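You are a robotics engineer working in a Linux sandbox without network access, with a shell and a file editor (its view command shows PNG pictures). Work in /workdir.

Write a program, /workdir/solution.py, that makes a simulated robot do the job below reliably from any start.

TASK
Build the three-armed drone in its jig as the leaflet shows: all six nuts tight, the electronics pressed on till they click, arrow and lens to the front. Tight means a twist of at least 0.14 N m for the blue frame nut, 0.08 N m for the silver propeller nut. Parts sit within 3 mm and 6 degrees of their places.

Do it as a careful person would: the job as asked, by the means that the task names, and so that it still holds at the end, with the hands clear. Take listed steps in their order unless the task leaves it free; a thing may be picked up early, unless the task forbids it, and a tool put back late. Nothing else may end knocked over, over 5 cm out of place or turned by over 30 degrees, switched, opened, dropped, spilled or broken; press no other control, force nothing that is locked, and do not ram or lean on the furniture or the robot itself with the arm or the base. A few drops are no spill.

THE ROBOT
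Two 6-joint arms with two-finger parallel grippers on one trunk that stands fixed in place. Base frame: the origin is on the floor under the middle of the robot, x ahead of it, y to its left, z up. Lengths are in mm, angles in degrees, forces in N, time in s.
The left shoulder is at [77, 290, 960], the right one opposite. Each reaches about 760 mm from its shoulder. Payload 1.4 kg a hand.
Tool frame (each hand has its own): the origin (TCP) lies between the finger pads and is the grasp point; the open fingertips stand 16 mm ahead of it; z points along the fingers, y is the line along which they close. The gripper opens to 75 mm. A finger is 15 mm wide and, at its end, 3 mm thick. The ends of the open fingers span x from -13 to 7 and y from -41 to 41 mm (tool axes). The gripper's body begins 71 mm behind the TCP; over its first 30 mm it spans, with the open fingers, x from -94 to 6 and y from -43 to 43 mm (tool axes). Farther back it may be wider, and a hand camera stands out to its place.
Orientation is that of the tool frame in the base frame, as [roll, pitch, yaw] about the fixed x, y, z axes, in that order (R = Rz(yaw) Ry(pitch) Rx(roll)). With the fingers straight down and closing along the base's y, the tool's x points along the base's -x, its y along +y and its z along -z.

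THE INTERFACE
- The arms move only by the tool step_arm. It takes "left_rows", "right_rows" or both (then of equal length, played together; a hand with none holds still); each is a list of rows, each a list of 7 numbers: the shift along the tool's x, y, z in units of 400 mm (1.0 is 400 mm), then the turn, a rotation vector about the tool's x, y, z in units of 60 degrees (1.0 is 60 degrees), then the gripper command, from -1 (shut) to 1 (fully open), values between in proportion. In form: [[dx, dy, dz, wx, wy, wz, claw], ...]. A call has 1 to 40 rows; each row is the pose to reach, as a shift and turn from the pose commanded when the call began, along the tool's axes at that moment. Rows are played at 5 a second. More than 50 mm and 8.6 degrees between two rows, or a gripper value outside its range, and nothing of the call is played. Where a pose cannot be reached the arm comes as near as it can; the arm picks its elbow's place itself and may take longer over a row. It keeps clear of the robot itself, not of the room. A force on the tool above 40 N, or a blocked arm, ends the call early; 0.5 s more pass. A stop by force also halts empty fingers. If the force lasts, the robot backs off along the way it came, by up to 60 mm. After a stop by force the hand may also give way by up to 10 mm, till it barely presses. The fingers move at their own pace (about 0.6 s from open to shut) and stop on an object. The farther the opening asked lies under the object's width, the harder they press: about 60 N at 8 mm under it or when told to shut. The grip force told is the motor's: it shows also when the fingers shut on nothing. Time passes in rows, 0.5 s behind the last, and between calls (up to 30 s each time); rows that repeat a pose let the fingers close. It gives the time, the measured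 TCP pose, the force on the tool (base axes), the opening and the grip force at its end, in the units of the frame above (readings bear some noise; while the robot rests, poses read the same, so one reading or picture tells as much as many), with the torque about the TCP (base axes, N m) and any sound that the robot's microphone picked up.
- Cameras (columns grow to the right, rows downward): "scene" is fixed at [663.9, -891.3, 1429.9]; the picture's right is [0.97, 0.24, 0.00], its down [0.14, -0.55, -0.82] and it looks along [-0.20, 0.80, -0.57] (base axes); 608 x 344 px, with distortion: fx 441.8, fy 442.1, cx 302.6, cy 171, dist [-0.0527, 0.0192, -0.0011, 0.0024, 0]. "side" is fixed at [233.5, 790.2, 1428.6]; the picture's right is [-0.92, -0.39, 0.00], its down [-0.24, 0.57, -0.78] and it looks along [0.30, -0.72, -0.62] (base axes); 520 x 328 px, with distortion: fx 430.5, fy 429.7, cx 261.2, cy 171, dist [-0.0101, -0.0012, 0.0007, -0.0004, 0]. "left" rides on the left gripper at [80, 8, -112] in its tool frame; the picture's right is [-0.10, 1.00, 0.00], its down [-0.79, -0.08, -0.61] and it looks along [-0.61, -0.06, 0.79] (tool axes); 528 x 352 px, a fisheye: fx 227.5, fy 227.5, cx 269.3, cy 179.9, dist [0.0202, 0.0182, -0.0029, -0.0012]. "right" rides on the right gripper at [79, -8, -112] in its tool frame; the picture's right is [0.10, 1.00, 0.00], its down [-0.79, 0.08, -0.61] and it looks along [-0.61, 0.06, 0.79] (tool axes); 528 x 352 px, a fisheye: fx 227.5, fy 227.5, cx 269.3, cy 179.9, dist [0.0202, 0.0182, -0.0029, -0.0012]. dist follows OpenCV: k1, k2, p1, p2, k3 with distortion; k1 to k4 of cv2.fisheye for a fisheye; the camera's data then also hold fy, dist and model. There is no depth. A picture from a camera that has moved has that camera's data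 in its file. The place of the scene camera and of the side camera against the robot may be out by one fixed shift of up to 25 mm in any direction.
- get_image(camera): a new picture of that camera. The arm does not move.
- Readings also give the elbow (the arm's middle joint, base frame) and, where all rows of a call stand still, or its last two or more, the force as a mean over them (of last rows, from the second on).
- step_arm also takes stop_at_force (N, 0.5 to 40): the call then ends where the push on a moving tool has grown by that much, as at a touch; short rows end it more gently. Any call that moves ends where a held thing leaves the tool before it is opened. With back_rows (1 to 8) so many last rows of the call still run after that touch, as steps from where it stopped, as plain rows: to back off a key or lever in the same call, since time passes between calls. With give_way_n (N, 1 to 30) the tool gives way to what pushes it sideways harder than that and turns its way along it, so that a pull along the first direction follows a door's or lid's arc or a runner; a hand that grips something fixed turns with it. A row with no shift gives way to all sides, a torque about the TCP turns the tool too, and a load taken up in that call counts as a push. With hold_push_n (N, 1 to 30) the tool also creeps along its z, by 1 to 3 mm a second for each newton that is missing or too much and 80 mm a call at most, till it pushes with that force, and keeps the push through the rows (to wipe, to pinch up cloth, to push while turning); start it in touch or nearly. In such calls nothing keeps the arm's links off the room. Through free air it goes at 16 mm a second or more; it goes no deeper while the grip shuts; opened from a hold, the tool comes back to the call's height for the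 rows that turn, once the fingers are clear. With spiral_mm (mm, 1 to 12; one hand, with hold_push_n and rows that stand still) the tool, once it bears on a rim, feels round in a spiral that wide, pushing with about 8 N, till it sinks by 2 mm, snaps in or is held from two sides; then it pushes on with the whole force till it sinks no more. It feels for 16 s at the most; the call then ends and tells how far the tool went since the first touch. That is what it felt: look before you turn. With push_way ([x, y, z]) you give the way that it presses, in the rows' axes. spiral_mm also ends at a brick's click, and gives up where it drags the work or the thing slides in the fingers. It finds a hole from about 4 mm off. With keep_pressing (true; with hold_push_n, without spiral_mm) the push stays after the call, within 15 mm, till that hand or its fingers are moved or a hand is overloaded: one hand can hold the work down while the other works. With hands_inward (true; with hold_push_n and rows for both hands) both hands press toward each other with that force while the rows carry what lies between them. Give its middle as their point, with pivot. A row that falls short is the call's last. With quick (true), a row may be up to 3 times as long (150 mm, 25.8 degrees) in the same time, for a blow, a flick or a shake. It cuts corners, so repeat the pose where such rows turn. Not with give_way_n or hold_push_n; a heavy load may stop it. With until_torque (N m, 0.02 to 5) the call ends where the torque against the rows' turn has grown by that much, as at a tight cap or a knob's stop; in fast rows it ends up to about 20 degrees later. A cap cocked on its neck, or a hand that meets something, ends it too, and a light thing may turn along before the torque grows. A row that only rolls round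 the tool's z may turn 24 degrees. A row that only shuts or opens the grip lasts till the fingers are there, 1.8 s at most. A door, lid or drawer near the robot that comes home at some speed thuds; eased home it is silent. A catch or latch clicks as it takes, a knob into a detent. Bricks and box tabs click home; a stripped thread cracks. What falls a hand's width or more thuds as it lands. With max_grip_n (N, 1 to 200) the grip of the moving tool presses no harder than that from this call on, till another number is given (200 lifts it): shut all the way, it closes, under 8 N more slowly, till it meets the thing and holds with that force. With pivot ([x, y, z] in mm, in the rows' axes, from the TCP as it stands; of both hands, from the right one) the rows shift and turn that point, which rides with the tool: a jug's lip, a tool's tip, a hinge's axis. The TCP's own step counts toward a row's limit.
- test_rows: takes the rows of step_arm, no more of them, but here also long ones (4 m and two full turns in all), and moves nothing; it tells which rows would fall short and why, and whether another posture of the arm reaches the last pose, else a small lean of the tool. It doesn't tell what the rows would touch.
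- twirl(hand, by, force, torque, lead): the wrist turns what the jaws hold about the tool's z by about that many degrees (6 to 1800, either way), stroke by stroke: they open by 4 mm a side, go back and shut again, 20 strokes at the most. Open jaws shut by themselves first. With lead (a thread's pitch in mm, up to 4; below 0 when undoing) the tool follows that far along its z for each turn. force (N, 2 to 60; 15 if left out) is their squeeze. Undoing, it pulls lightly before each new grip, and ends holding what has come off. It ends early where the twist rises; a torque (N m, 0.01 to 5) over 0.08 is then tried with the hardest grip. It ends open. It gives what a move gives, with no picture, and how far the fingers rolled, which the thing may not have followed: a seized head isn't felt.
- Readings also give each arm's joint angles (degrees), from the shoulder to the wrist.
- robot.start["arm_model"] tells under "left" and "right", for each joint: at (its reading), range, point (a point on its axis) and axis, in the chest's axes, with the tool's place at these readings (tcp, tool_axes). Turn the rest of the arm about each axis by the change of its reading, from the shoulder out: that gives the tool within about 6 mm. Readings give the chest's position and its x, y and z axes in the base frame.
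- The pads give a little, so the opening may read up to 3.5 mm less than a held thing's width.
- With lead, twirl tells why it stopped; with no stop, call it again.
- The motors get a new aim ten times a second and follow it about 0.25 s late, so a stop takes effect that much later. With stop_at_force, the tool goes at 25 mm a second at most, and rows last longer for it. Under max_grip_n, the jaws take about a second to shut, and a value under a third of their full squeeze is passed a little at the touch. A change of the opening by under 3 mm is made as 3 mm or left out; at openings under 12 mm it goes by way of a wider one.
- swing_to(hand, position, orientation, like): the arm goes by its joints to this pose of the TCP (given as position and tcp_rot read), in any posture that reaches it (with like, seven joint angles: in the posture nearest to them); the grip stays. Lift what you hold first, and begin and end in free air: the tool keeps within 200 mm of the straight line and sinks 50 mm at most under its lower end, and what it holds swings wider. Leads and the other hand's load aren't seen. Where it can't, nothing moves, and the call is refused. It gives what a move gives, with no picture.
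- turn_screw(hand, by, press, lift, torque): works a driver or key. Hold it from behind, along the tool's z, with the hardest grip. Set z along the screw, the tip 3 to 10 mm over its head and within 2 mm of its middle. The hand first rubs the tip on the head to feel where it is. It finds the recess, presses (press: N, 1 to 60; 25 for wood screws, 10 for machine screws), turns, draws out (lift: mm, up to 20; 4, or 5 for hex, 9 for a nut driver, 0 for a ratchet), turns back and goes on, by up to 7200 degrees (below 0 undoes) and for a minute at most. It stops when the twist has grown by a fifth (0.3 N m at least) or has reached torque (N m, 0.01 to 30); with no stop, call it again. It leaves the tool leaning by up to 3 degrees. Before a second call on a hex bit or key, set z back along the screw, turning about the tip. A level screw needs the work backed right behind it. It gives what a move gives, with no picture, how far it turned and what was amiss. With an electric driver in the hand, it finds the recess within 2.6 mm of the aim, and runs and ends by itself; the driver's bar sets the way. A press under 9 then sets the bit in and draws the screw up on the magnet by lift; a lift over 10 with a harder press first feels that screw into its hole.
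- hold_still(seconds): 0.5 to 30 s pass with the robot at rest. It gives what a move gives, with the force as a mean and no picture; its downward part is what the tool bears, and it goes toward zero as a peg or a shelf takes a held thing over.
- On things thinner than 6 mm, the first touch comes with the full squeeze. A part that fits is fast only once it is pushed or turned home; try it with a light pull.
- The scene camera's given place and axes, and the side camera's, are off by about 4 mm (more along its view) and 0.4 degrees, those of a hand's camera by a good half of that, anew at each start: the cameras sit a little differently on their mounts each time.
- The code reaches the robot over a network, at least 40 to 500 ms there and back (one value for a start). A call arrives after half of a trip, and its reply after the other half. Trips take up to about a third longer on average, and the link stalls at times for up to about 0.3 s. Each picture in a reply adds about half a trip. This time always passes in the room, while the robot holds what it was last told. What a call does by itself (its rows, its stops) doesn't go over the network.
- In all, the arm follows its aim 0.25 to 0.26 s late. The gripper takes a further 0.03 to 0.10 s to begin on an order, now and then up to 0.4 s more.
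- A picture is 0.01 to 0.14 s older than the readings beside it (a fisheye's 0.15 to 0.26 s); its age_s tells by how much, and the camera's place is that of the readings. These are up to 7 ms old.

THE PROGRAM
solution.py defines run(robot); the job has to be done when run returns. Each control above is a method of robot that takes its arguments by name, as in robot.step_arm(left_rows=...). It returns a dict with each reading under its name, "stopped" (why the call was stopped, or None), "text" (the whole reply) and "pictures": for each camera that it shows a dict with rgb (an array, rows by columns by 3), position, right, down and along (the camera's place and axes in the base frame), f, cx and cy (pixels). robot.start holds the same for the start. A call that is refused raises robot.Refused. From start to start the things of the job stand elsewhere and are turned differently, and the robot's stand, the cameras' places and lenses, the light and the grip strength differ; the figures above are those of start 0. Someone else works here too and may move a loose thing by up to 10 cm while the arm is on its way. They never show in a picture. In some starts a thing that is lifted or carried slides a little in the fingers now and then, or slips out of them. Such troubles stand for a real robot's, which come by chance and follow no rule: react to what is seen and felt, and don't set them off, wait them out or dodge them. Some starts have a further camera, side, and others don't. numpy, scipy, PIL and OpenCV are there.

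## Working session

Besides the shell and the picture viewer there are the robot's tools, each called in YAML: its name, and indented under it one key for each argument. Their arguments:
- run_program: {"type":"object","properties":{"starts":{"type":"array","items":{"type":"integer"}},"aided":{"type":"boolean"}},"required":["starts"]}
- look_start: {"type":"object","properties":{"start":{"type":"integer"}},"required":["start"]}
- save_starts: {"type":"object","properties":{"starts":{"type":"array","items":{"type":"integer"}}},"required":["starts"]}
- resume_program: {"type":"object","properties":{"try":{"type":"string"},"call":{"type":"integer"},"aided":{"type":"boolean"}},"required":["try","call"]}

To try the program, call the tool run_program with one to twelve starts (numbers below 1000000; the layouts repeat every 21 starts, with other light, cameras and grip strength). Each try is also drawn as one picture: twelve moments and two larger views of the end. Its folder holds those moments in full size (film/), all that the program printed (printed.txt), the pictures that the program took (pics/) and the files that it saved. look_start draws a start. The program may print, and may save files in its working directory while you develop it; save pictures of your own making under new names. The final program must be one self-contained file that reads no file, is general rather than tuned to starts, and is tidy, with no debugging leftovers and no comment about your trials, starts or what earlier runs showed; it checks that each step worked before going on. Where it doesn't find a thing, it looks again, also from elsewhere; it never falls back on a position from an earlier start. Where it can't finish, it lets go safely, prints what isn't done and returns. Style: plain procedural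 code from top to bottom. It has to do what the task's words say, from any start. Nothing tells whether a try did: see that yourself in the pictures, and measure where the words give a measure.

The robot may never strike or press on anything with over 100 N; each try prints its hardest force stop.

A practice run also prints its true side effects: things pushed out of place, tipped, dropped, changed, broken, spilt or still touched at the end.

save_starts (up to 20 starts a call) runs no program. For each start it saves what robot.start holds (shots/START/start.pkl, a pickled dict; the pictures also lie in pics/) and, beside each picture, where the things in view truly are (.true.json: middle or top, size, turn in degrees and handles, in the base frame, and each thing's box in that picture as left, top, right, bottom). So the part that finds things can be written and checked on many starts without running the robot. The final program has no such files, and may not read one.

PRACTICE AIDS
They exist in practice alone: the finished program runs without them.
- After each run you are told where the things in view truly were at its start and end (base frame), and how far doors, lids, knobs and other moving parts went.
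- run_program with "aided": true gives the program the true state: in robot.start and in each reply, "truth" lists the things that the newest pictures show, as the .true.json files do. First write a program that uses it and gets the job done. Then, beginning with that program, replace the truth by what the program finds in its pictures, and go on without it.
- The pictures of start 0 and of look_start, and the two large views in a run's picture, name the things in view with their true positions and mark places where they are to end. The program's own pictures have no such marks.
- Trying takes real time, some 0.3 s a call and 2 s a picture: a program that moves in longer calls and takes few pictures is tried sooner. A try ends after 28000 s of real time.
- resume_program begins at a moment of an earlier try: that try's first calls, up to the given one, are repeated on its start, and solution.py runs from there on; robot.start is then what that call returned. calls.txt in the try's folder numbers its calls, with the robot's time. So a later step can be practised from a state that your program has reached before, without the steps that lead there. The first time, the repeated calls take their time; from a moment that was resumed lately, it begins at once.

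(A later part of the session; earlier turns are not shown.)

```bash
cd /workdir && cat src/j_survey.py src/k_build.py dev/xlib2.py
```

```text
# ---------------------------------------------------------------- looking round

def begin(robot):
    """The job's record: the hands, the model of their errors, and the parts found so far."""
    job = dict(robot=robot, heard="", jig=None, parts=[], lost=[], clutter=np.zeros((0, 3)), model=np.r_[0, 0, 0, ERRORS, ERRORS],
               doubt=np.diag(np.r_[30, 30, 8, ERRORS_SPREAD, ERRORS_SPREAD] ** 2), left={}, right={})
    take_readings(job, robot.start)
    for hand in HANDS:
        picture = robot.start["pictures"][hand]
        job[hand].update(aim=job[hand]["read"], opening=75.0, held=None, mount=find_mount(job, hand, picture), lens=make_view(picture))
        level = tool_at(SHOULDER[hand] + [390, 0, -110])
        learn(job, lambda model: (level, true_pose(job, hand, level, model)), np.diag([2, 2, 1, 1e4, 1e4, 1e4]))
    return job


def bearing(hand, point):
    return np.degrees(np.arctan2(point[1] - SHOULDER[hand][1], point[0] - SHOULDER[hand][0]))


def nearer_hand(point):
    return HANDS[bool(point[1] < 0)]


def look_at(job, hand, point, distance=270, twist=0, pitch=-5):
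    """Takes a hand to where its camera shows a point clear of the fingers, about as asked, and takes a picture."""
    asked = [(d, slant, t, p) for d in range(distance, 560, 25) for slant in (10, 18, 25) for t in (twist, twist / 2, 0)
             for p in range(-20, 46, 5)]
    asked.sort(key=lambda a: (a[0] - distance) / 4 + abs(a[1] - 14) + abs(a[2] - twist) + abs(a[3] - pitch))
    for d, slant, t, p in asked:
        at = tool_at(point, bearing(hand, point) + t, p) @ pose(
            [d * np.sin(np.radians(slant)) - 80, 0, 112 - d * np.cos(np.radians(slant))])
        if at[2, 3] > MAT_TOP + 115 and ease(hand, at) > 10:
            break
    park(job, other(hand))
    travel(job, hand, at, 75)
    return snap(job, hand)


def set_jig(job, at):
    seat = dict(base=dict(at=at), place=(0, 0, 0), yaw=0)
    job.update(jig=at, parts=[dict(kind="lower plate", state="fitted", at=at, seat=seat, play=[1.5, 1.5, 0.3, 0.6, 0.6, 1.2])])


def spot_jig(job, point):
    """Looks at a point; tells the jig's likeliest pose in that picture and the share of its edges found there."""
    stand = merged([(SHAPES["jig"], np.eye(4)), (SHAPES["lower plate"], np.eye(4))])
    view, best = look_at(job, nearer_hand(point), [*point, MAT_TOP], 320), (0, None)
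    mask_out(view, view["near"])
    for score, at in search([view], stand, np.eye(4), pose([*point, MAT_TOP + 1]), (250, 250), range(0, 360, 8), 2):
        for turn in (0, 180):
            at = at @ pose(turn=[0, 0, turn])
            share = fit([view], stand, slide(view, stand, at, 36, rolls=(-5, -2.5, 0, 2.5, 5)), [12, 12, 12, 5, 5, 5],
                        reaches=(8, 6, 4, 3, 2, 1.5), pivot=view["tool"][:3, 3], prior=at)[1]
            say("jig?", score, share, at[:3, 3], heading(at))  #DBG
            best = (share, at) if share > best[0] else best
    return best


def find_jig(job):
    """Looks for the jig from several places. Tells whether it was found."""
    for point in ([450, 60], [450, -60], [430, 300], [430, -300], [600, 150], [600, -150], [280, 100], [280, -100]):
        share, at = spot_jig(job, point)
        if share > 0.6 and np.linalg.norm(at[:2, 3] - point) > 100:
            share, at = spot_jig(job, at[:2, 3])
        if share > 0.7:
            job["model"][:3] = at[0, 3], at[1, 3], heading(at)
            set_jig(job, at)
            return True
    return False


def survey(job, spots=((-70, 170), (-330, -165, 0, 165, 330)), **more):
    """Pictures of the whole mat and its surroundings."""
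    points = [carry(job["jig"], [x, y, 0]) for k, y in enumerate(spots[1]) for x in spots[0][::(-1) ** k]]
    views = []
    for hand in HANDS:
        for point in points:
            if nearer_hand(point) == hand:
                views.append(look_at(job, hand, point, **more))
                sight(job, views[-1:])
    return views


def calibrate(job):
    """Learns the jig's place and the arms' errors from pictures of the jig, taken in different postures."""
    views = []
    for hand in HANDS:
        for k, (distance, twist, pitch) in enumerate(((270, 0, 0), (240, 75, -5), (240, -75, -5), (240, 0, 40))):
            views.append(look_at(job, hand, carry(job["jig"], [20, 0, 0]), distance, twist, pitch))
            sight(job, views[-1:], wide=k < 3)
            set_jig(job, jig_pose(job["model"]))
    job["doubt"][:3], job["doubt"][:, :3] = 0, 0
    for view in views:
        if view["seen"] is not None:
            place_view(job, view, job["jig"] @ view["seen"])
    return [view for view in views if view["seen"] is not None]


def table_area(job):
    return job["jig"] @ pose([52, 0, -1]), (240, 430)


def find_clutter(job, views):
    """Notes where wood lies on the mat that is not the jig: the plate's rest."""
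    area = job["jig"] @ pose([*MAT_MIDDLE, 7])
    wood = cv2.morphologyEx(colour_map(views, "wood", area, MAT_HALF - 8), cv2.MORPH_OPEN, np.ones((2, 2)))
    job["clutter"] = carry(area, level_grid(MAT_HALF - 8)[wood > 0.5])


def look_for(job, point, **more):
    """Looks for the missing parts round a point, from one place and then from others."""
    views = []
    for twist in (0, 50, -50):
        if any(missing(job, kind) for kind in KIT):
            views.append(look_at(job, nearer_hand(point), [*point[:2], MAT_TOP], twist=twist, **more))
            sight(job, views[-1:])
            find_parts(job, views, pose([*point[:2], MAT_TOP]), (160, 160))


def locate(job, kind):
    """Looks for lost parts where they were last, and everywhere, until a loose part of a kind is known."""
    while job["lost"]:
        look_for(job, job["lost"].pop(), distance=240)
    for spots, twist in ((((-70, 170), (-330, -165, 0, 165, 330)), 30), (((-120, 40, 200), (-370, -220, -70, 70, 220, 370)), -30)):
        if not loose(job, kind):
            find_parts(job, survey(job, spots, distance=230, twist=twist), *table_area(job))
    if not loose(job, kind):
        raise Setback(f"no loose {kind} is to be seen")


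def loose(job, kind):
    return [part for part in job["parts"] if part["kind"] == kind and part["state"] == "loose"]


# ---------------------------------------------------------------- the leaflet's steps
# A seat: the kind of part, which earlier part bears it (0 is the lower plate) and its place and heading there,
# how high over that the part rests until it is pressed or turned home, and how much higher it first meets the seat.

TIGHT = [0.3, 0.3, 0.4, 0.3, 0.3, 0.3]


def seat_for(kind, on, place, yaw=0, rest=0.0, entry=0.0, play=TIGHT, **more):
    return dict(kind=kind, on=on, place=place, yaw=yaw, rest=rest, entry=entry, play=play, part=None, **more)


def leaflet():
    return [
        *[seat_for("arm", 0, (*stud, 30.7), yaw, entry=24, play=TIGHT[:5] + [2]) for stud, yaw in zip(STUDS, (90, -90, 0))],
        seat_for("plate", 0, (0, 0, 40), entry=14.5, play=[0.4, 0.4, 1.5, 0.5, 10, 0.5]),
        *[seat_for("frame nut", 0, (*stud, 42.5), rest=5.5, entry=6.3, play=[0.3, 0.3, 10, 1, 1, 1], squeeze=35, twist=0.24) for stud in STUDS],
        *[seat_for(kind, 4, (*POCKETS[kind][:2], 2.5), entry=3.5, clicks=True) for kind in ("battery", "controller", "camera", "receiver")],
        seat_for("antenna", 4, (-78, -21, 6), entry=8.5, clicks=True),
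        seat_for("GPS", 4, (38, -19, 27), entry=9, clicks=True),
        *[seat_for("propeller", on, (82, 0, 24.4), 90, entry=18.5, play=[0.4, 0.4, 0.5, 1, 1, 360]) for on in (1, 2, 3)],
        *[seat_for("propeller nut", on, (82, 0, 32.4), rest=5, entry=6, play=[0.3, 0.3, 10, 1, 1, 1], squeeze=22, twist=0.15) for on in (1, 2, 3)]]


def fetch(job, seat):
    """Picks up a part for a seat, by way of a handier place if need be. Gives the hand that holds it."""
    kind, yaws = seat["kind"], range(0, 180, 15) if seat["kind"] == "propeller" else [seat["yaw"]]
    for staged in range(4):
        locate(job, kind)
        goals = [raised(goal_of(dict(seat, yaw=yaw)), seat["rest"]) for yaw in yaws]
        ways = [(best_way(kind, part["at"], goals, obstacles(job, part)), part) for part in loose(job, kind)]
        way, part = max(ways, key=lambda entry: entry[0][0] if entry[0] else -np.inf)
        rating, exact = way[0] if way else -np.inf, True
        for _, candidate in ways if rating < -7 and (staged == 0 or not way) else ():
            first, onward = best_stage(job, candidate, goals)
            if first and min(onward, first[0] + 8) - 4 > rating:
                way, part, rating, exact = first, candidate, min(onward, first[0] + 8) - 4, False
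        if not way:
            raise Setback(f"no way to pick up the {kind}")
        _, taking, putting, hand, goal = way
        say("PLAN", kind, hand, rating, exact, taking["name"])  #DBG
        job["target"] = part
        take(job, hand, part, taking, putting)
        if exact:
            seat["yaw"] = heading(inverse(seat["base"]["at"]) @ goal)
            return hand
        put_down(job, hand, goal)
    raise Setback(f"the {kind} cannot be brought within easy reach")


def check_seated(job, hand, seat, rest):
    """Looks, if need be from several places, whether the part that was let go sits on its seat."""
    part, best = seat["part"], (0, None)
    part.update(state="loose", seat=seat, play=seat["play"])
    for twist in (None, 50, -50, 0):
        if twist is None:
            views = look_both(job, hand)
        else:
            views = views[-1:] + [look_at(job, hand, goal_of(seat)[:3, 3], 200, twist)]
            sight(job, views[-1:])
        goal = raised(goal_of(seat), rest)
        for tip in (0, -4.5, -9) if part["kind"] == "plate" else (0,):
            trial = dict(part, at=goal @ about([-7, 0, 0], turn=[0, tip, 0]))
            part["state"] = "held"
            share = refit(job, trial, views, [1.5, 1.5, 2, 1.5, 2.5, 2 + 6 * (part["kind"] == "propeller")])
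            best = (share, trial["at"]) if share > best[0] else best
        miss = offset(part["kind"], goal if best[1] is None else best[1], goal)
        say("CHECK", part["kind"], best[0], miss)  #DBG
        truth(job, goal[:3, 3], {"frame nut": "blue", "propeller nut": "silver", "propeller": "orange"}.get(part["kind"], part["kind"]))  #DBG
        if best[0] > 0.4 and np.linalg.norm(miss[:3]) < 3 and (np.abs(miss[3:]) < 4 + np.array(seat["play"][3:]).max()).all():
            part.update(state="fitted", at=best[1])
            return
    part.update(state="loose", at=goal if best[1] is None else best[1])
    seat["part"] = None
    raise Setback(f"the {part['kind']} is not on its seat")


def fill(job, seat):
    """Puts a part on a seat, unless one is there already, and makes it fast."""
    hand = nearer_hand(goal_of(seat)[:3, 3])
    if seat["part"] is None:
        hand = fetch(job, seat)
        part, job["heard"] = job[hand]["held"], ""
        dump(job, "held%d" % (len(job["built"]) - 1))  #DBG
        insert(job, hand, seat)
        let_go(job, hand, "loose")
        seat["part"], job["target"] = part, None
        check_seated(job, hand, seat, seat["rest"] * ("twist" in seat))
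    if "twist" in seat:
        dump(job, "rest%d" % (len(job["built"]) - 1))  #DBG
        hand = tighten(job, seat, seat["part"])
        for part in job["built"]:
            if part["kind"] == "plate":
                part.update(at=goal_of(part["seat"]), play=TIGHT)
        check_seated(job, hand, seat, 0)


def recover(job):
    """After a setback: sets down what is held, clears the hands, and has the part in question looked for anew."""
    for hand in HANDS:
        part = job[hand]["held"]
        if part:
            slide_to(job, hand, above(hand, true_pose(job, hand), 35), 5)
            put_down(job, hand, part["at"])
        elif true_pose(job, hand)[2, 3] < MAT_TOP + 130:
            back_off(job, hand)
    if job.get("target") is not None and any(p is job["target"] for p in job["parts"]):
        forget(job, job["target"], job["target"]["at"][:3, 3])
    job["target"] = None


def assemble(job):
    """Goes through the leaflet's steps, trying each several times, as far as it gets."""
    for seat in job["seats"][len(job["built"]) - 1:]:
        seat["base"] = job["built"][seat["on"]]
        dump(job, "seat%d" % (len(job["built"]) - 1))  #DBG
        for attempt in range(5):
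            try:
                if attempt:
                    recover(job)
                fill(job, seat)
                job["built"].append(seat["part"])
                break
            except Setback as reason:
                print(f"Setback: {reason}.")
                say("SETBACK", reason, job["robot"].n)  #DBG
        else:
            return


def run(robot):
    robot = Timed(robot)  #DBG
    job = begin(robot)
    if not find_jig(job):
        print("Not done: the jig was not found.")
        return
    views = calibrate(job) + survey(job)
    find_parts(job, views, *table_area(job))
    find_clutter(job, views)
    job.update(built=job["parts"][:1], seats=leaflet())
    assemble(job)
    left = [seat["kind"] for seat in job["seats"][len(job["built"]) - 1:]]
    recover(job)
    for hand in HANDS:
        park(job, hand)
    print("Not fitted: " + ", ".join(left) + "." if left else "The drone is built.")
    robot.report()  #DBG

import pickle, time, json
np.set_printoptions(suppress=True,precision=2,linewidth=200)
_LOG=open('log.txt','w')
def say(*a): print(*[round(float(x),2) if isinstance(x,(float,np.floating)) else x for x in a],flush=True,file=_LOG)
NAMES={'motor arm':('arm',0,(31.65,0,22)),'orange propeller':('propeller',0,(0,0,4)),'upper frame plate':('plate',90,(-7,0,18)),'blue frame nut':('frame nut',0,(0,0,6)),'silver propeller nut':('propeller nut',0,(0,0,9.4)),'flight controller':('controller',90,(0,0,7)),'flight battery':('battery',90,(0,0,9)),'nose camera':('camera',90,(-4.7,0,10.3))}
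def truth_parts(truth):
    out=[]
    for t in truth:
        if t['name'] not in NAMES: continue
        k,dy,c=NAMES[t['name']]; out.append(dict(kind=k,state='loose',at=pose(t['centre'],[0,0,t['yaw']+dy])@pose(-np.array(c))))
    return out
def dump(job,name):
    n=job['robot'].n
    pickle.dump({k:v for k,v in job.items() if k not in('robot','views')},open('%s_%d.pkl'%(name,n),'wb')); say('DUMP',name,n,'t',job['robot'].last.get('t'))
def restore(robot,path):
    job=pickle.load(open(path,'rb')); job['robot']=robot; robot.n=int(path[:-4].split('_')[-1]); return job
def of(job,kind,state='loose'): return [p for p in job['parts'] if p['kind']==kind and p['state']==state]
def state(job,h,tag): say(tag,'lag',gap(job[h]['read'],job[h]['aim']),'F',job[h]['force'],'T',job[h]['torque'],'w',job[h]['width'])
class Timed:
    def __init__(s,r): s.r=r; s.t={}; s.start=s.last=r.start; s.Refused=r.Refused; s.t0=time.time(); s.truth=r.start.get('truth'); s.n=0; s.pics=0
    def __getattr__(s,n):
        def f(**k):
            t=time.time(); s.n+=1; r=getattr(s.r,n)(**k); e=s.t.setdefault(n,[0,0]); e[0]+=1; e[1]+=time.time()-t
            if 't' in r: s.last=r
            s.truth=r.get('truth') or s.truth
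            if n=='get_image': s.pics+=1
            else:
                l=[x for x in r['text'].split('\n') if x and not x.startswith(('left_','right_','left joints allow','right joints allow','chest','t:','truth'))]
                if l: say('HEARD',s.n,r.get('t'),l)
            return r
        return f
    def report(s): say('TIME',time.time()-s.t0,'cpu',time.process_time(),'sim',s.last.get('t'),{k:(a,round(b)) for k,(a,b) in s.t.items()})
def truth(job,near,name=''):
    T=[t for t in getattr(job['robot'],'truth',None) or [] if name in t['name']]
    if T: t=min(T,key=lambda t:np.linalg.norm(np.array(t['centre'])-near)); say('   TRUTH',t['name'],carry(inverse(job['jig']),t['centre']),t.get('size'),wrap(t.get('yaw',0)-heading(job['jig'])),{k:v for k,v in t.items() if k not in('box','name','centre','size','yaw')})
def resume(robot,path,n):
    """job from a dump, brought to the state after call n"""
    robot=Timed(robot); job=restore(robot,path); robot.n=n; take_readings(job,robot.start); return robot,job
def tr(job,near,name=''):
    job['robot'].get_image(camera='left' if near[1]>0 else 'right'); truth(job,near,name)
```

```bash
cd /workdir && grep -n -A200 "DUMP seat7" runs/029_start2/log.txt | cut -c1-260 | head -90; ls runs/029_start2 | head -50
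```

```text
710:DUMP seat7 632 t 1149.7
711-PLAN battery left -3.06 True (1, 0, 43, 4)
712-    sight [0.68] [927.] [-0.45 -1.05  1.5  -0.29  0.07  0.09]
713-take battery left (1, 0, 43, 4) 0.84 [-1.69  0.27  0.99  1.01  0.21  0.92] [660.77 130.2  742.5 ]
714-   TRUTH flight battery [182.78 103.54   8.  ] [54.0, 28.0, 18.0] -133.07 {'tilt': 0, 'foot_top_z': [742.0, 760.0]}
715-  miss [-2.7  0.8 -2.2] 0.52 None 7.42
716-  miss [ 0.72 -1.54  7.44] 0.64 1.31 7.39
717-  miss [ 1.28 -1.64  0.41] 0.77 1.31 7.39
718-  miss [ 0.6   0.19 -0.36] 0.68 1.31 7.4
719-  width 52.8 [ 0.02  0.55  0.48  0.48 -0.11  0.04]
720-    held [-0.02  0.02  0.31 -0.02 -0.95 -0.1 ] 0.57
721-DUMP held7 645 t 1170.3
722-  watch [540.31 -68.6  806.23] [-0.96 -1.61  0.83  0.02  0.1   0.49]
723-    sight [0.72 0.68] [1330. 1706.] [ 0.13  0.58 -0.28  0.05 -0.12 -0.23] [ 1.15 -0.4   0.17 -0.29 -0.33  0.27]
724-    depth 0.54 121.0 0.62
725-    held [-0.26  0.14  0.56  0.43 -0.18 -0.65] 0.79
726-    drone [ 0.   -0.01  0.2   0.04  0.03 -0.71]
727-  misfit 650 [-2.34 -2.68 -6.28  0.56  0.71  0.02] F [-1.9  1.4  0.9] lag [1.38 1.97 1.44] at [-39.73   3.06  49.02]
728-    sight [0.71 0.67] [1336. 1708.] [ 0.22  0.56 -0.98  0.17 -0.07 -0.03] [ 0.72 -0.2   0.1  -0.22 -0.24  0.21]
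729-    depth 0.63 123.0 0.42
730-    held [-0.06 -0.29  0.37 -0.19  0.12  0.13] 0.77
731-    drone [ 0.   -0.03  0.24  0.05  0.07 -0.66]
732-  misfit 653 [ 0.01 -0.29 -6.88 -0.52 -0.27 -0.19] F [-0.2  0.   0.7] lag [1.11 2.15 1.46] at [-42.03   0.63  49.71]
733-    sight [0.71 0.66] [1339. 1696.] [ 0.4   0.55 -0.5   0.05 -0.05 -0.06] [ 0.5  -0.21  0.39 -0.25 -0.22  0.16]
734-    depth 0.5 104.0 -0.29
735-    held [ 0.09  0.31 -0.36  0.3   0.26 -0.06] 0.72
736-    drone [ 0.01  0.04  0.2   0.05  0.06 -0.57]
737-  misfit 656 [ 0.14 -0.31 -2.47  0.38  0.04  0.25] F [0.5 0.5 0.1] lag [0.92 2.04 4.87] at [-42.12   0.63  45.34]
738-  press 10 [-1.41  0.41 -2.69  0.09  0.4  -0.33] [-0.5 -0.1  8.6]
739-  press 15 [-2.72  1.81 -4.36  0.48  0.67 -0.2 ] [-0.8  0.2 14.3]
740-HEARD 659 1199.1 ['heard: snap']
741-  press 20 [-4.52  2.01 -6.84  0.65  1.06 -0.27] [-1.  -0.6 18.4]
742-  press 25 [-6.52  2.31 -9.02  0.83  1.45 -0.44] [-0.7  0.  23.1]
743-HEARD 661 1203.2 ['stops so far: 1', 'stopped in row 6 (left hand): the arm was blocked; the commanded pose is now the measured one']
744-  press 30 [ 0.19  0.02 -1.79  0.13 -0.41  0.33] [-2.3  0.6  4.8]
745-HEARD 662 1206.3 ['stops so far: 1']
746-HEARD 663 1209.9 ['stops so far: 1']
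747-    sight [0.67 0.7 ] [1343. 1722.] [ 1.13  1.48  0.56  0.13 -0.2   0.15] [ 0.27  0.17  0.1  -0.16 -0.08  0.19]
748-    depth 0.58 66.0 0.17
749-    held [-0.31 -0.06  0.21 -0.42 -0.73  0.02] 0.77
750-    drone [ 0.31 -0.37  0.21  0.04  0.02 -0.12]
751-  misfit 665 [-0.53 -0.5  -1.21 -0.11  0.39 -0.23] F [-2.4  1.9  6.1] lag [0.73 0.81 2.52] at [-41.24   0.15  44.05]
752-HEARD 666 1212.0 ['stops so far: 1']
753-    sight [0.67 0.7 ] [1341. 1728.] [ 0.87  0.89  0.48  0.1  -0.23  0.04] [ 0.16  0.11  0.05 -0.13 -0.07  0.15]
754-    depth 0.57 67.0 0.27
755-    held [-0.12 -0.13  0.21 -0.4   0.04 -0.3 ] 0.74
756-    drone [ 0.28 -0.44  0.18  0.04 -0.02 -0.14]
757-  misfit 668 [-0.86 -0.35 -1.1  -0.22  0.39 -0.73] F [-2.5  2.1  6.4] lag [1.   1.3  4.99] at [-40.96  -0.09  43.88]
758-HEARD 669 1215.7 ['stops so far: 1']
759-  press 10 [-1.41  1.1  -1.78  0.16  0.39 -0.17] [-1.4  1.8 15.5]
760-HEARD 670 1217.5 ['stops so far: 1']
761-  press 15 [-3.01  1.7  -3.57  0.4   0.68 -0.27] [-0.2  0.4 18.9]
762-HEARD 671 1219.3 ['stops so far: 1']
763-  press 20 [-5.91  2.5  -6.43  0.73  1.16 -0.51] [-0.8  1.2 21.5]
764-HEARD 672 1221.2 ['stops so far: 1']
765-  press 25 [ -7.83   3.8  -11.51   1.15   1.74  -0.59] [ 0.1  0.7 25.4]
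766-HEARD 673 1223.5 ['stops so far: 2', 'stopped in row 6 (left hand): the arm was blocked; the commanded pose is now the measured one']
767-  press 30 [ 0.38  0.61  0.51  0.2  -0.71  0.1 ] [-2.  -0.3  3.8]
768-HEARD 674 1226.5 ['stops so far: 2']
769-HEARD 675 1230.2 ['stops so far: 2']
770-    sight [0.68 0.69] [1357. 1707.] [ 0.51  0.67  0.23  0.11 -0.16  0.11] [ 0.05  0.16  0.08 -0.1  -0.11  0.1 ]
771-    depth 0.53 68.0 0.3
772-    held [-0.31 -0.07  0.28 -0.44 -0.45 -0.24] 0.75
773-    drone [-0.13 -0.1   0.22  0.   -0.12 -0.51]
774-  misfit 677 [-1.07 -0.28 -1.15 -0.39  0.59 -1.17] F [-1.3  2.3  4.6] lag [1.35 2.38 2.73] at [-41.25   0.48  43.85]
775-HEARD 678 1232.3 ['stops so far: 2']
776-    sight [0.68 0.7 ] [1343. 1703.] [ 0.38  0.56  0.21  0.04 -0.09  0.01] [ 0.06  0.14  0.12 -0.12 -0.02  0.11]
777-    depth 0.57 68.0 -0.06
778-    held [ 0.05 -0.04 -0.06 -0.19  0.01 -0.16] 0.69
779-    drone [-0.11 -0.1   0.23 -0.   -0.11 -0.56]
780-  misfit 680 [-1.05 -0.26 -1.1  -0.36  0.66 -1.42] F [-1.9  1.5  8.2] lag [1.58 2.56 5.2 ] at [-41.2    0.47  43.82]
781-HEARD 681 1235.9 ['stops so far: 2']
782-  press 10 [-1.49  0.79 -1.98  0.25  0.68 -0.  ] [-1.3  0.5 13.5]
783-HEARD 682 1237.8 ['stops so far: 2']
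784-  press 15 [-2.9   1.39 -3.47  0.42  0.88 -0.17] [-1.4 -0.1 19.4]
785-HEARD 683 1239.6 ['stops so far: 2']
786-  press 20 [-5.11  3.38 -6.23  0.83  1.45 -0.25] [-0.8  0.3 22.5]
787-HEARD 684 1241.9 ['stops so far: 3', 'stopped in row 6 (left hand): the arm was blocked; the commanded pose is now the measured one']
788-  press 25 [ 0.79  1.01  0.51  0.13 -0.51  0.33] [-1.6  0.8  4.2]
789-HEARD 685 1244.8 ['stops so far: 4', 'stopped in row 9 (left hand): the arm was blocked; the commanded pose is now the measured one']
790-  press 30 [ 0.29  0.51  0.42  0.27 -0.72  0.36] [-0.9 -0.3  3.1]
791-HEARD 686 1247.8 ['stops so far: 4']
792-HEARD 687 1251.5 ['stops so far: 4']
793-    sight [0.68 0.7 ] [1340. 1707.] [ 0.55  0.96  0.16  0.01 -0.21  0.09] [ 0.08  0.1   0.25 -0.13 -0.08  0.11]
794-    depth 0.58 67.0 -0.05
795-    held [ 0.    0.18 -0.1  -0.22  0.13 -0.05] 0.69
796-    drone [-0.14  0.04  0.22  0.02 -0.13 -0.71]
797-  misfit 689 [-0.98 -0.42 -1.11 -0.4   0.54 -1.6 ] F [-0.6 -0.1  5. ] lag [2.15 2.51 2.65] at [-41.29   0.92  43.81]
798-HEARD 690 1253.5 ['stops so far: 4']
799-    sight [0.68 0.7 ] [1340. 1700.] [ 0.44  0.71  0.24  0.02 -0.11  0.09] [ 0.04  0.05  0.27 -0.15 -0.02  0.07]
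calls.txt
film
film.png
held0_117.pkl
held0_53.pkl
held1_149.pkl
held2_204.pkl
held3_235.pkl
held4_269.pkl
held5_354.pkl
held5_415.pkl
held6_486.pkl
held7_645.pkl
log.txt
pics
printed.txt
rest4_299.pkl
rest5_430.pkl
rest6_513.pkl
rest6_611.pkl
seat0_42.pkl
seat1_139.pkl
seat2_188.pkl
seat3_225.pkl
seat4_259.pkl
seat5_343.pkl
seat6_476.pkl
seat7_632.pkl
solution.py
```

```bash
cd /workdir && grep -h "HEARD" runs/029_start*/log.txt | sed -E 's/HEARD [0-9]+ [0-9.]+ //; s/[0-9]+/N/g' | sort | uniq -c | sort -rn | cut -c1-330 | head -30; for s in 0 9; do echo == $s; grep -n -A400 "DUMP held7" runs/029_start$s/log.txt | grep -E "misfit|press|heard" | cut -c1-200 | head -24; done
```

```text
    204 ['stops so far: N']
    135 ['hardest press of base, trunk or arm so far: N N', 'stops so far: N']
     47 ['stops so far: N', 'stopped in row N (left hand): the arm was blocked; the commanded pose is now the measured one']
     35 ['stopped in row N (left hand): the torque grew by the amount asked; the commanded pose is now the measured one']
     25 ['stopped in row N (right hand): the torque grew by the amount asked; the commanded pose is now the measured one']
      8 ['stopped in row N (left hand): the held thing left the tool; the commanded pose is now the measured one']
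      3 ['stops so far: N', 'stopped in row N (right hand): the arm was blocked; the commanded pose is now the measured one']
      3 ['heard: snap']
      3 ["right hand out of reach, approached as far as the arm can: row N (row N: the arm can't take that pose from this posture; short by N.N mm and N.N degrees)", 'stops so far: N']
      2 ['left hand out of reach, approached as far as the arm can: row N (row N: the arm would meet the other arm; short by N.N mm and N.N degrees)']
      2 ["left hand out of reach, approached as far as the arm can: row N (row N: the arm would meet the robot's body; short by N.N mm and N.N degrees)", 'stops so far: N', 'stopped in row N (left hand): the arm was blocked; the commanded pose is now the measured one']
      1 ['stops so far: N', 'stopped in row N (left hand): the held thing left the tool; the commanded pose is now the measured one']
      1 ['stopped in row N (right hand): the held thing left the tool; the commanded pose is now the measured one']
      1 ['left hand out of reach, approached as far as the arm can: row N (row N: joint N, N at its end (N is at the shoulder); short by N.N mm and N.N degrees)', 'hardest press of base, trunk or arm so far: N N', 'stops so far: N']
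      1 ['left hand out of reach, approached as far as the arm can: row N (row N: joint N at its end (N is at the shoulder); short by N.N mm and N.N degrees)', 'the left forearm leant on something, up to N N', 'hardest press of base, trunk or arm so far: N N', 'stops so far: N']
      1 ['left hand out of reach, approached as far as the arm can: row N (row N: joint N at its end (N is at the shoulder); short by N.N mm and N.N degrees)', 'the left forearm leant on something, up to N N', 'hardest press of base, trunk or arm so far: N N', 'stops so far: N', 'stopped in row N (left hand): the arm was blocked
== 0
489-  misfit 473 [-1.27 -3.63 -9.91 -1.37  0.46  0.37] F [ 2.  -0.3  0.2] lag [ 0.73 -0.11  3.38] at [-40.46   4.39  52.71]
494-  misfit 476 [-1.4  -2.01 -6.84 -2.36  0.23 -0.09] F [-0.4 -0.3 -0.6] lag [1.95 1.04 1.89] at [-40.29   2.66  49.75]
499-  misfit 479 [-0.7   0.21 -8.6  -0.92  0.29  0.01] F [ 0.2 -0.4  0.3] lag [1.99 0.14 2.68] at [-41.     0.48  51.39]
504-  misfit 482 [-0.47 -1.43 -2.38  0.83  0.07  0.02] F [ 1.9 -0.7  2.3] lag [1.82 0.4  5.89] at [-41.26   2.12  45.17]
509-  misfit 485 [-0.12 -0.43 -5.09 -0.29  0.29 -0.62] F [0.2 0.8 2.1] lag [1.86 1.29 7.68] at [-41.54   1.11  47.82]
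510-  press 10 [ 0.48  2.22 -4.4   0.29  0.4  -0.  ] [-0.2 -0.2  7.2]
511-  press 15 [-0.41  2.02 -5.58  0.39  0.4  -0.1 ] [-0.2  0.3 13.4]
512-HEARD 488 899.3 ['heard: snap']
513-  press 20 [-0.69  1.31 -7.14  0.69  0.41 -0.2 ] [-1.4  0.8 18.7]
514-  press 25 [-0.8   2.02 -7.91  0.7   0.21 -0.15] [-0.4  0.1 22. ]
515-  press 30 [ -2.66   3.22 -10.69   1.27   0.9   -0.22] [-2.1  1.4 26.9]
520-  misfit 494 [-0.27 -1.69 -1.08  0.05  1.14  0.18] F [-1.7 -0.1  0.7] lag [2.86 2.74 3.53] at [-40.92   2.16  44.03]
525-  misfit 497 [-0.24 -1.77 -1.12  0.05  1.29  0.46] F [-1.2  0.7  1.9] lag [2.93 2.86 5.95] at [-40.9    2.2   44.02]
526-  press 10 [ 0.21  1.3  -1.45  0.49  0.2   0.15] [-0.7  0.8 10.3]
527-  press 15 [-0.39  1.   -2.34  0.49  0.1   0.08] [ 0.6 -0.4 14.6]
528-  press 20 [-0.67  0.89 -3.25  0.68  0.4   0.01] [-2.1  1.1 18.2]
529-  press 25 [-1.36  1.19 -4.14  0.88  0.59 -0.04] [-1.8  1.5 23.6]
530-  press 30 [-2.75  3.01 -7.52  1.17  0.99 -0.03] [-1.5  0.8 26.4]
535-  misfit 506 [-0.03 -1.68 -1.07  0.09  0.94  0.83] F [ 1.3 -0.6  3.5] lag [1.87 3.09 3.57] at [-41.67   1.83  43.74]
540-  misfit 509 [-0.04 -1.84 -1.18  0.    1.05  0.87] F [ 0.4 -1.   4.6] lag [2.07 3.33 5.88] at [-41.75   2.04  43.79]
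541-  press 10 [ 0.5   1.51 -1.59  0.29  0.3   0.13] [-2.4  0.5  8.4]
542-  press 15 [-0.09  0.9  -2.19  0.29  0.3  -0.07] [ 0.6 -0.6 14.4]
543-  press 20 [-0.49  1.41 -3.18  0.39  0.4   0.01] [ 0.4  0.1 19.6]
544-  press 25 [-0.58  1.4  -4.    0.58  0.7  -0.06] [-1.3  1.5 23. ]
== 9
530-  misfit 520 [-4.05  0.32 -5.24 -0.04  0.12 -0.83] F [-0.1 -0.2 -0.1] lag [2.04 0.62 0.55] at [-38.2    0.59  48.07]
535-  misfit 523 [-0.17 -1.5  -6.39 -0.33 -0.13  0.25] F [ 0.4  0.  -0.8] lag [ 1.1   1.51 -0.73] at [-42.1    2.32  49.27]
540-  misfit 526 [-0.28 -0.35 -5.72  0.   -0.01  0.25] F [-0.5  2.3  0. ] lag [ 0.88  1.47 -2.87] at [-42.02   1.23  48.55]
545-  misfit 529 [-0.66 -0.22 -4.29  0.49  0.33 -0.09] F [-1.7  1.3  3. ] lag [2.19 1.6  3.38] at [-41.14   0.81  47.13]
546-  press 10 [-1.36  0.86 -4.03  0.07  0.51 -0.11] [-0.3  0.1  8.9]
547-HEARD 531 970.1 ['heard: snap']
548-  press 15 [-4.34  0.79 -9.07  0.3   1.42 -0.25] [-0.2  0.  15.2]
549-  press 20 [ -6.42   2.27 -12.75   0.65   2.14  -0.54] [ 0.1 -0.6 19.5]
551-  press 25 [-0.18  0.76 -3.95 -0.08  0.5   0.14] [-0.1  1.1  1.8]
553-  press 30 [-1.61  0.22 -3.94 -0.47  0.08 -0.05] [0.6 2.1 3.1]
560-  misfit 538 [-0.12 -1.04 -0.48 -0.25 -1.65 -0.38] F [0.2 0.1 3.9] lag [ 1.61  0.87 -0.97] at [-42.21   1.96  43.19]
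566-  misfit 541 [-0.39 -0.91 -0.48 -0.53 -1.65 -0.49] F [-0.6  2.   6.1] lag [1.44 0.75 1.43] at [-42.17   1.56  43.18]
568-  press 10 [-1.98 -0.8  -3.81 -0.11  1.01 -0.24] [ 0.1  1.2 15.7]
570-  press 15 [-3.8  -0.74 -5.81  0.26  1.42 -0.44] [ 0.1  2.1 17.6]
572-  press 20 [ 1.2   0.77  0.79 -0.29 -0.24  0.59] [ 0.6 -0.1  0.5]
574-  press 25 [ 0.93  0.95  0.34 -0.28 -0.53  0.38] [0.6 0.1 1.5]
576-  press 30 [ 0.7   0.95  0.11 -0.35 -0.31  0.1 ] [-0.6  2.   2.9]
583-  misfit 550 [-0.12 -0.93 -0.49 -0.35 -1.78 -0.31] F [0.7 1.2 3.2] lag [ 2.16  2.05 -1.07] at [-42.23   1.85  43.22]
589-  misfit 553 [-0.34 -0.81 -0.48 -0.29 -1.83 -0.4 ] F [0.  1.3 5.5] lag [2.28 1.47 1.55] at [-42.19   1.5   43.16]
591-  press 10 [-2.57 -0.39 -3.95  0.06  1.   -0.09] [-1.1  2.1 14.7]
593-  press 15 [-3.69 -0.35 -5.89  0.26  1.31 -0.25] [ 0.5  2.5 18.5]
595-  press 20 [ 1.21  0.77  0.91 -0.28 -0.35  0.78] [0.3 0.1 0.5]
597-  press 25 [ 1.03  1.14  0.44 -0.27 -0.63  0.47] [0.6 1.4 1.9]
599-  press 30 [ 0.45  0.93  0.39 -0.47 -0.74  0.33] [0.1 0.8 1.5]
```

```bash
cd /workdir && grep -n -B14 -A3 "left the tool" runs/029_start1/log.txt | cut -c1-230 | head -90
```

```text
298-HEARD 252 489.4 ['stopped in row 3 (left hand): the torque grew by the amount asked; the commanded pose is now the measured one']
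299-  stroke 2310 7 w 15.9 T [ 0.   -0.05 -0.06] F [ 0.2 -1.2  0.8] [-1.31 -0.66 -1.62 -0.28  0.57 -2.42]
300-  stroke 2320 9 w 15.9 T [0.06 0.06 0.37] F [ 2.2 -2.9  0. ] [-0.35  0.09 -1.25 -0.16  0.38  2.58]
301-  stroke 2330 11 w 16.6 T [-0.14 -0.03  0.22] F [-3.7  2.3  0. ] [-1.08 -0.33 -2.36  0.03  0.34  2.71]
302-  stroke 2340 13 w 17.0 T [-0.02  0.07  0.15] F [-0.9 -0.4  0. ] [-1.91 -0.6  -1.89 -0.03  0.3   2.22]
303-  stroke 2350 15 w 16.6 T [-0.05 -0.07  0.18] F [-3.9  2.   0.9] [-0.53  0.35 -2.33  0.11  0.41  1.76]
304-  stroke 2360 17 w 15.9 T [-0.02 -0.01  0.06] F [ 3.  -1.4  0.4] [ 0.85  0.77 -1.34 -0.11  0.01  0.77]
305-  stroke 2370 19 w 15.9 T [-0.03  0.    0.13] F [-1.7  0.9  0.3] [ 0.44 -1.58 -1.84 -0.11 -0.28  2.31]
306-  stroke 2380 21 w 16.6 T [-0.13 -0.1   0.22] F [-3.3  0.   0.2] [ 1.99 -1.52 -1.66 -0.43 -0.6   2.44]
307-  stroke 2390 23 w 17.0 T [-0.03 -0.01  0.12] F [-1.6  1.   0.5] [ 2.02 -3.72 -1.83 -0.7  -0.31  1.85]
308-  stroke 2400 25 w 16.6 T [-0.03  0.04  0.06] F [-0.9  0.5 -0.2] [ 0.77 -2.94 -1.67 -0.63 -0.07  1.27]
309-  stroke 2410 27 w 15.5 T [0.01 0.06 0.07] F [ 1.1 -0.9  0.1] [ 1.18 -4.33 -1.48 -0.52 -0.16  1.21]
310-HEARD 263 502.8 ['stopped in row 2 (left hand): the torque grew by the amount asked; the commanded pose is now the measured one']
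311-  stroke 2415 28 w 15.9 T [-0.04  0.04 -0.08] F [0.1 0.3 0.2] [ 1.1  -7.11 -2.07 -0.88 -0.3  -0.36]
312:HEARD 264 504.7 ['stopped in row 2 (left hand): the held thing left the tool; the commanded pose is now the measured one']
313-  stroke 2425 30 w 0.0 T [ 0.01  0.02 -0.03] F [ 0.1  0.9 -0.6] [  1.66 -15.19  -1.86  -3.1   -0.39  -0.18]
314-SETBACK the frame nut does not get tight 264
315-DUMP rest4 266 t 509.1
316-stroke left 195 5.0
317-    sight [0.68] [1050.] [-0.99 -1.23  0.61 -0.25  0.05 -0.24]
318-  at nut [-1.2   2.35  2.87  0.74  0.14 -0.04]
319-HEARD 270 521.1 ['stopped in row 3 (left hand): the torque grew by the amount asked; the commanded pose is now the measured one']
320-  stroke 5 1 w 15.9 T [ 0.09  0.1  -0.08] F [ 1.9 -1.6  0.3] [ 2.06  4.48  3.31  1.11 -0.57 -0.5 ]
321-  stroke 15 3 w 15.5 T [0.07 0.03 0.15] F [ 2.7 -0.3 -0.4] [ 2.    2.51  3.04  0.74 -0.42  1.72]
322:HEARD 272 523.4 ['stopped in row 2 (left hand): the held thing left the tool; the commanded pose is now the measured one']
323-  stroke 25 5 w 2.6 T [0.05 0.   0.03] F [-1.1  0.2  0.3] [ 7.19  5.65  2.7   1.34 -1.71  0.96]
324-SETBACK the frame nut does not get tight 272
325-DUMP rest4 274 t 527.2
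--
436-  stroke 1710 38 w 15.9 T [0.11 0.05 0.05] F [-2.9 -1.1  0.8] [-1.42  2.75 -2.69  0.88  1.22  0.61]
437-  stroke 1900 38 w 15.9 T [0.07 0.   0.04] F [-3.5 -2.  -0.4] [-0.82  2.37 -2.45  0.51  0.89  0.39]
438-  stroke 2090 38 w 15.9 T [0.1  0.01 0.05] F [-2.  -2.2 -2.3] [-0.83  2.7  -1.21  0.23  0.6   0.29]
439-  stroke 2280 38 w 16.3 T [-0.03  0.12  0.16] F [ 3.3  1.9 -0.3] [-0.94  3.19 -2.33  0.45  0.75  1.  ]
440-  stroke 2290 2 w 16.3 T [ 0.05 -0.05  0.14] F [3.6 0.  0. ] [ 2.29 -2.89 -1.77 -0.32  0.24  0.55]
441-  stroke 2300 4 w 15.9 T [0.04 0.   0.08] F [ 1.  -0.2 -0.3] [ 1.63 -4.1  -2.38 -0.5   0.5   0.86]
442-  stroke 2310 6 w 15.9 T [-0.02 -0.04  0.12] F [-0.8 -1.7 -0.2] [ 1.37 -4.91 -2.49 -0.87  0.65  1.22]
443-  stroke 2320 8 w 16.3 T [ 0.06 -0.03  0.26] F [-2.2 -3.4 -0.3] [-0.38 -4.48 -2.42 -1.11  0.52  1.71]
444-  stroke 2330 10 w 16.3 T [-0.03 -0.06  0.17] F [-0.2 -1.4 -0.4] [-0.17 -6.05 -2.75 -1.17  0.91  2.08]
445-  stroke 2340 12 w 16.6 T [-0.02 -0.01  0.22] F [ 0.3 -0.6  1. ] [-1.09 -5.26 -2.35 -1.47  0.94  1.45]
446-  stroke 2350 14 w 17.0 T [-0.02  0.05  0.08] F [ 3.8  1.2 -0.6] [-0.88 -3.71 -1.75 -0.98  0.83  0.87]
447-  stroke 2360 16 w 16.6 T [-0.02  0.1   0.12] F [-0.5 -0.3  0.1] [-1.12 -2.97 -2.33 -0.62  0.65  0.8 ]
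448-  stroke 2370 18 w 16.3 T [0.03 0.02 0.09] F [3.7 1.2 0.3] [-0.34 -2.15 -1.86 -0.28  0.66  0.45]
449-  stroke 2380 20 w 16.3 T [ 0.15 -0.08  0.11] F [-2.8 -1.9  0.3] [-0.14 -2.41 -2.75 -0.39  0.42  1.84]
450:HEARD 403 765.3 ['stopped in row 5 (right hand): the held thing left the tool; the commanded pose is now the measured one']
451-  stroke 2460 36 w 0.0 T [0.01 0.02 0.02] F [ 0.1  0.  -0.8] [ 10.39 -10.01  -2.33  -1.15  -1.04  -1.11]
452-SETBACK the frame nut does not get tight 403
453-DUMP rest5 405 t 769.1
--
567-  stroke 2100 14 w 17.0 T [-0.02  0.08  0.05] F [0.5 0.  0.2] [-0.14  3.9  -0.12  0.06 -0.36  0.53]
568-  stroke 2170 14 w 15.9 T [-0.06  0.01  0.03] F [-3.3  1.7  0.3] [-0.9   1.25  0.42  0.44 -0.71  0.39]
569-  stroke 2240 14 w 17.0 T [-0.03 -0.13  0.11] F [-3.3  2.3  0. ] [-0.31  2.41  0.49  0.3  -0.16  0.39]
570-HEARD 544 1024.1 ['stopped in row 4 (left hand): the torque grew by the amount asked; the commanded pose is now the measured one']
571-  stroke 2270 6 w 15.9 T [ 0.1  -0.02 -0.05] F [ 0.2 -0.7 -1.8] [-1.59  4.39  1.04  0.49  0.1  -1.3 ]
572-  stroke 2280 8 w 15.9 T [-0.04  0.08  0.09] F [-0.4 -0.2  0.7] [-1.57  1.46  1.05  0.51  0.27  1.84]
573-HEARD 546 1026.4 ['stopped in row 2 (left hand): the torque grew by the amount asked; the commanded pose is now the measured one']
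574-  stroke 2285 9 w 15.9 T [ 0.05 -0.03 -0.08] F [-0.5  0.7  0.9] [-1.34  3.36  0.74  0.53  0.56 -0.66]
575-  stroke 2295 11 w 15.9 T [-0.11  0.08  0.16] F [0.6 0.4 1.4] [-0.39  2.19  1.12  0.17  0.14  2.62]
576-  stroke 2305 13 w 15.9 T [-0.07  0.15  0.23] F [ 1.  -0.5  0.9] [-0.1   2.29  1.14  0.15  0.25  2.97]
577-  stroke 2315 2 w 15.9 T [0.04 0.01 0.05] F [ 0.8  0.3 -0.2] [ 2.55  1.62  2.55  0.12 -0.5   1.23]
578-  stroke 2325 4 w 15.9 T [0.02 0.04 0.11] F [-1.3 -0.5 -0.7] [ 3.09  0.51  2.57  0.05 -0.71  2.56]
579-HEARD 552 1035.3 ['stopped in row 2 (left hand): the torque grew by the amount asked; the commanded pose is now the measured one']
580-  stroke 2330 5 w 15.5 T [-0.03  0.02 -0.06] F [-1.1  0.8 -0.1] [ 4.63  0.26  2.89 -0.05 -1.22  7.29]
581:HEARD 553 1036.8 ['stopped in row 3 (left hand): the held thing left the tool; the commanded pose is now the measured one']
582-  stroke 2340 7 w 0.0 T [-0.03 -0.07 -0.01] F [-2.2  1.1  0.6] [ 9.45 -5.51  6.13 -1.14 -2.35 -0.09]
583-SETBACK the frame nut does not get tight 553
584-DUMP rest6 555 t 1040.8
585-stroke left 75 20.0
586-    sight [0.72] [1704.] [-0.41 -0.2  -0.14 -0.1   0.14 -0.08]
587-  at nut [-1.12 -0.22  1.22 -0.19 -0.02 -0.1 ]
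588-HEARD 559 1049.0 ['stopped in row 4 (left hand): the torque grew by the amount asked; the commanded pose is now the measured one']
589-  stroke 15 3 w 15.9 T [-0.01  0.    0.05] F [-2.3  0.9 -1.8] [-1.06  1.26  0.26  0.18  0.41 -0.71]
590-  stroke 25 5 w 16.6 T [-0.1   0.02  0.22] F [ 0.7 -0.7  2. ] [ 0.57  0.87  0.36  0.05 -0.11  1.48]
591-  stroke 35 7 w 17.0 T [-0.06  0.06  0.31] F [ 2.6 -1.4  0.4] [ 2.    0.62  1.08  0.07 -0.62  1.32]
592-  stroke 45 9 w 16.6 T [-0.04 -0.05  0.12] F [-2.4  1.  -1.2] [ 2.31 -0.86  0.2   0.05 -0.68  0.6 ]
593-  stroke 55 11 w 15.9 T [-0.06  0.    0.01] F [ 2.3  0.2 -0.8] [ 3.29 -0.9   1.13 -0.25 -1.02  0.1 ]
594-  stroke 65 13 w 15.9 T [-0.03  0.06  0.16] F [-1.7  0.5  0.8] [ 2.92 -2.29  0.16 -0.13 -0.78  1.08]
595-  stroke 75 2 w 15.5 T [0.04 0.01 0.01] F [-0.8 -0.2  0.4] [ 4.35 -0.22  3.72 -0.02 -1.36  0.31]
596-  stroke 85 4 w 15.9 T [0.03 0.04 0.15] F [ 3.3 -1.6  2.5] [ 5.15 -0.06  4.47 -0.2  -1.25  0.84]
597-  stroke 95 6 w 15.9 T [0.02 0.   0.17] F [ 2.4 -1.6  1.2] [ 5.72 -1.03  4.14 -0.08 -1.21  1.19]
598:HEARD 569 1063.1 ['stopped in row 2 (left hand): the held thing left the tool; the commanded pose is now the measured one']
599-  stroke 105 8 w 0.0 T [-0.03  0.    0.  ] F [-0.2  0.3  0.3] [11.69 -7.46  8.39 -1.1  -3.26 -0.19]
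600-SETBACK the frame nut does not get tight 569
601-DUMP rest6 571 t 1067.2
602-stroke left 75 20.0
603-    sight [0.75] [1673.] [-0.2  -0.1   0.14 -0.02  0.17 -0.01]
604-  at nut [-2.99  1.34  1.01 -0.15  0.5  -0.49]
605-HEARD 575 1076.0 ['stopped in row 4 (left hand): the torque grew by the amount asked; the commanded pose is now the measured one']
606-  stroke 20 4 w 15.9 T [-0.01 -0.02  0.03] F [-0.9  0.2 -0.9] [-2.89  1.57  0.32  0.3   0.7   2.39]
607-  stroke 30 6 w 16.6 T [-0.05  0.    0.16] F [ 0.5 -0.8 -0.4] [-0.96  1.99  0.34  0.16  0.35  1.88]
608-  stroke 40 8 w 17.0 T [-0.02  0.01  0.12] F [ 0.9 -0.7  0.8] [ 0.46  1.28  0.5   0.25 -0.    1.59]
```

```bash
cd /workdir && grep -n -A34 "DUMP seat6" runs/029_start4/log.txt | cut -c1-220; cat dev/pv.py; sed -n 312,335p runs/029_start4/calls.txt | cut -c1-200
```

```text
356:DUMP seat6 315 t 594.8
357-PLAN frame nut left 0.72 True (0, 0, 49, 7.5)
358-    sight [0.72] [1306.] [-1.1  -0.23 -1.57 -0.04  0.26 -0.29]
359-take frame nut left (0, 0, 49, 7.5) 0.75 [ 3.97 -0.38 -0.72 -0.11 -0.06 -1.01] [376.69 -81.98 741.51]
360-   TRUTH blue frame nut [-101.95   -7.48    5.  ] [18.0, 18.0, 12.0] -25.44 {'tilt': 0, 'foot_top_z': [742.0, 754.0]}
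361-  miss [ -1.09   1.7  -22.43] 0.66 None 0.14
362-SETBACK the fingers stop on something beside the frame nut 322
363-    sight [0.75] [1080.] [ 0.59  0.58  0.5   0.08 -0.26 -0.03]
364-  found frame nut 0.86 0.95 [372.48 -81.16 742.02] -2.8 0.18
365-     no frame nut 0.6 0.23 [237.44 -23.84 742.  ] 0.0 0.0
366-     no frame nut 0.6 0.22 [225.44  70.16 742.  ] 0.0 0.0
367-PLAN frame nut left 0.36 True (0, 0, 52, 7.5)
368-    sight [0.69] [1297.] [-0.8  -0.   -1.1  -0.05  0.02 -0.3 ]
369-take frame nut left (0, 0, 52, 7.5) 0.71 [ 2.89 -0.5   0.1   0.12 -0.01 -0.38] [375.37 -81.67 742.13]
370-   TRUTH blue frame nut [-101.95   -7.48    5.  ] [18.0, 18.0, 12.0] -25.44 {'tilt': 0, 'foot_top_z': [742.0, 754.0]}
371-  miss [ -2.01   1.52 -19.6 ] 0.66 None 0.33
372-SETBACK the fingers stop on something beside the frame nut 334
373-    sight [0.76] [1053.] [ 0.28  0.14  0.44  0.06 -0.15 -0.09]
374-  found frame nut 0.9 0.89 [372.35 -81.27 742.1 ] -0.54 0.15
375-     no frame nut 0.62 0.25 [223.01  70.76 742.  ] 0.0 0.0
376-     no frame nut 0.61 0.24 [237.01 -25.24 742.  ] 0.0 0.0
377-PLAN frame nut left 0.72 True (0, 0, 49, 7.5)
378-    sight [0.71] [1278.] [ 0.11  0.67 -0.92  0.02 -0.02 -0.04]
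379-take frame nut left (0, 0, 49, 7.5) 0.66 [ 2.43 -0.61  0.27  0.07  0.03  0.57] [374.78 -81.87 742.37]
380-   TRUTH blue frame nut [-101.95   -7.48    5.  ] [18.0, 18.0, 12.0] -25.44 {'tilt': 0, 'foot_top_z': [742.0, 754.0]}
381-  miss [ -4.41   0.55 -19.87] 0.62 None 0.09
382-SETBACK the fingers stop on something beside the frame nut 346
383-    sight [0.77] [1066.] [ 0.42  0.29  0.32  0.07 -0.09 -0.04]
384-  found frame nut 0.86 0.95 [372.54 -81.42 742.06] 3.86 0.11
385-     no frame nut 0.63 0.24 [221.27  70.91 742.  ] 0.0 0.0
386-     no frame nut 0.6 0.17 [235.27 -23.09 742.  ] 0.0 0.0
387-PLAN frame nut left 0.02 True (0, 0, 52, 7.5)
388-    sight [0.69] [1255.] [-0.81  0.38 -0.6  -0.07  0.07 -0.29]
389-take frame nut left (0, 0, 52, 7.5) 0.69 [ 3.45  0.02 -0.17  0.25 -0.04 -1.38] [375.99 -81.4  741.88]
390-   TRUTH blue frame nut [-101.95   -7.48    5.  ] [18.0, 18.0, 12.0] -25.44 {'tilt': 0, 'foot_top_z': [742.0, 754.0]}
# usage: pv.py run firstcall lastcall [crop]  -> /tmp/pv.png : the program's pictures between two calls
import sys,glob,re,cv2,numpy as np
run='/workdir/runs/'+sys.argv[1]; a,b=int(sys.argv[2]),int(sys.argv[3]); crop=len(sys.argv)>4
calls=[int(re.match(r'\s*(\d+)',l).group(1)) for l in open(run+'/calls.txt') if 'get_image' in l]
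pics=sorted(glob.glob(run+'/pics/*.png'),key=lambda p:int(re.match(r'\d+',p.split('/')[-1]).group()))
pics=pics[len(pics)-len(calls):] if len(pics)>=len(calls) else pics; calls=calls[len(calls)-len(pics):]
ims=[]
for c,p in zip(calls,pics):
    if a<=c<=b:
        im=cv2.imread(p)
        if crop: im=cv2.resize(im[100:270,170:370],None,fx=2,fy=2,interpolation=cv2.INTER_CUBIC)
        cv2.putText(im,str(c),(3,16),0,0.6,(0,255,255),2); ims.append(im)
if len(ims)>12: ims=[ims[int(i)] for i in np.linspace(0,len(ims)-1,12)]
cols=4 if crop else 3; H=max(i.shape[0] for i in ims);W=max(i.shape[1] for i in ims); cols=min(cols,len(ims))
out=np.zeros(((len(ims)+cols-1)//cols*H,cols*W,3),np.uint8)
for k,i in enumerate(ims): out[k//cols*H:k//cols*H+i.shape[0],k%cols*W:k%cols*W+i.shape[1]]=i
cv2.imwrite('/tmp/pv.png',out); print(len(ims))
312 592.8 s step_arm
313 594.8 s step_arm
314 594.9 s get_image
315 595.0 s get_image
316 599.0 s step_arm
317 604.7 s step_arm
318 604.8 s get_image
319 607.6 s step_arm
320 607.7 s get_image
321 611.0 s step_arm
322 611.1 s get_image
323 612.5 s step_arm
324 614.7 s step_arm
325 619.4 s step_arm
326 623.6 s step_arm
327 623.7 s get_image
328 627.7 s step_arm
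329 633.1 s step_arm
330 633.2 s get_image
331 636.0 s step_arm
332 636.1 s get_image
333 639.4 s step_arm
334 639.5 s get_image
335 640.9 s step_arm
```

```bash
cd /workdir && python dev/pv.py 029_start4 314 323
```

```text
5
```

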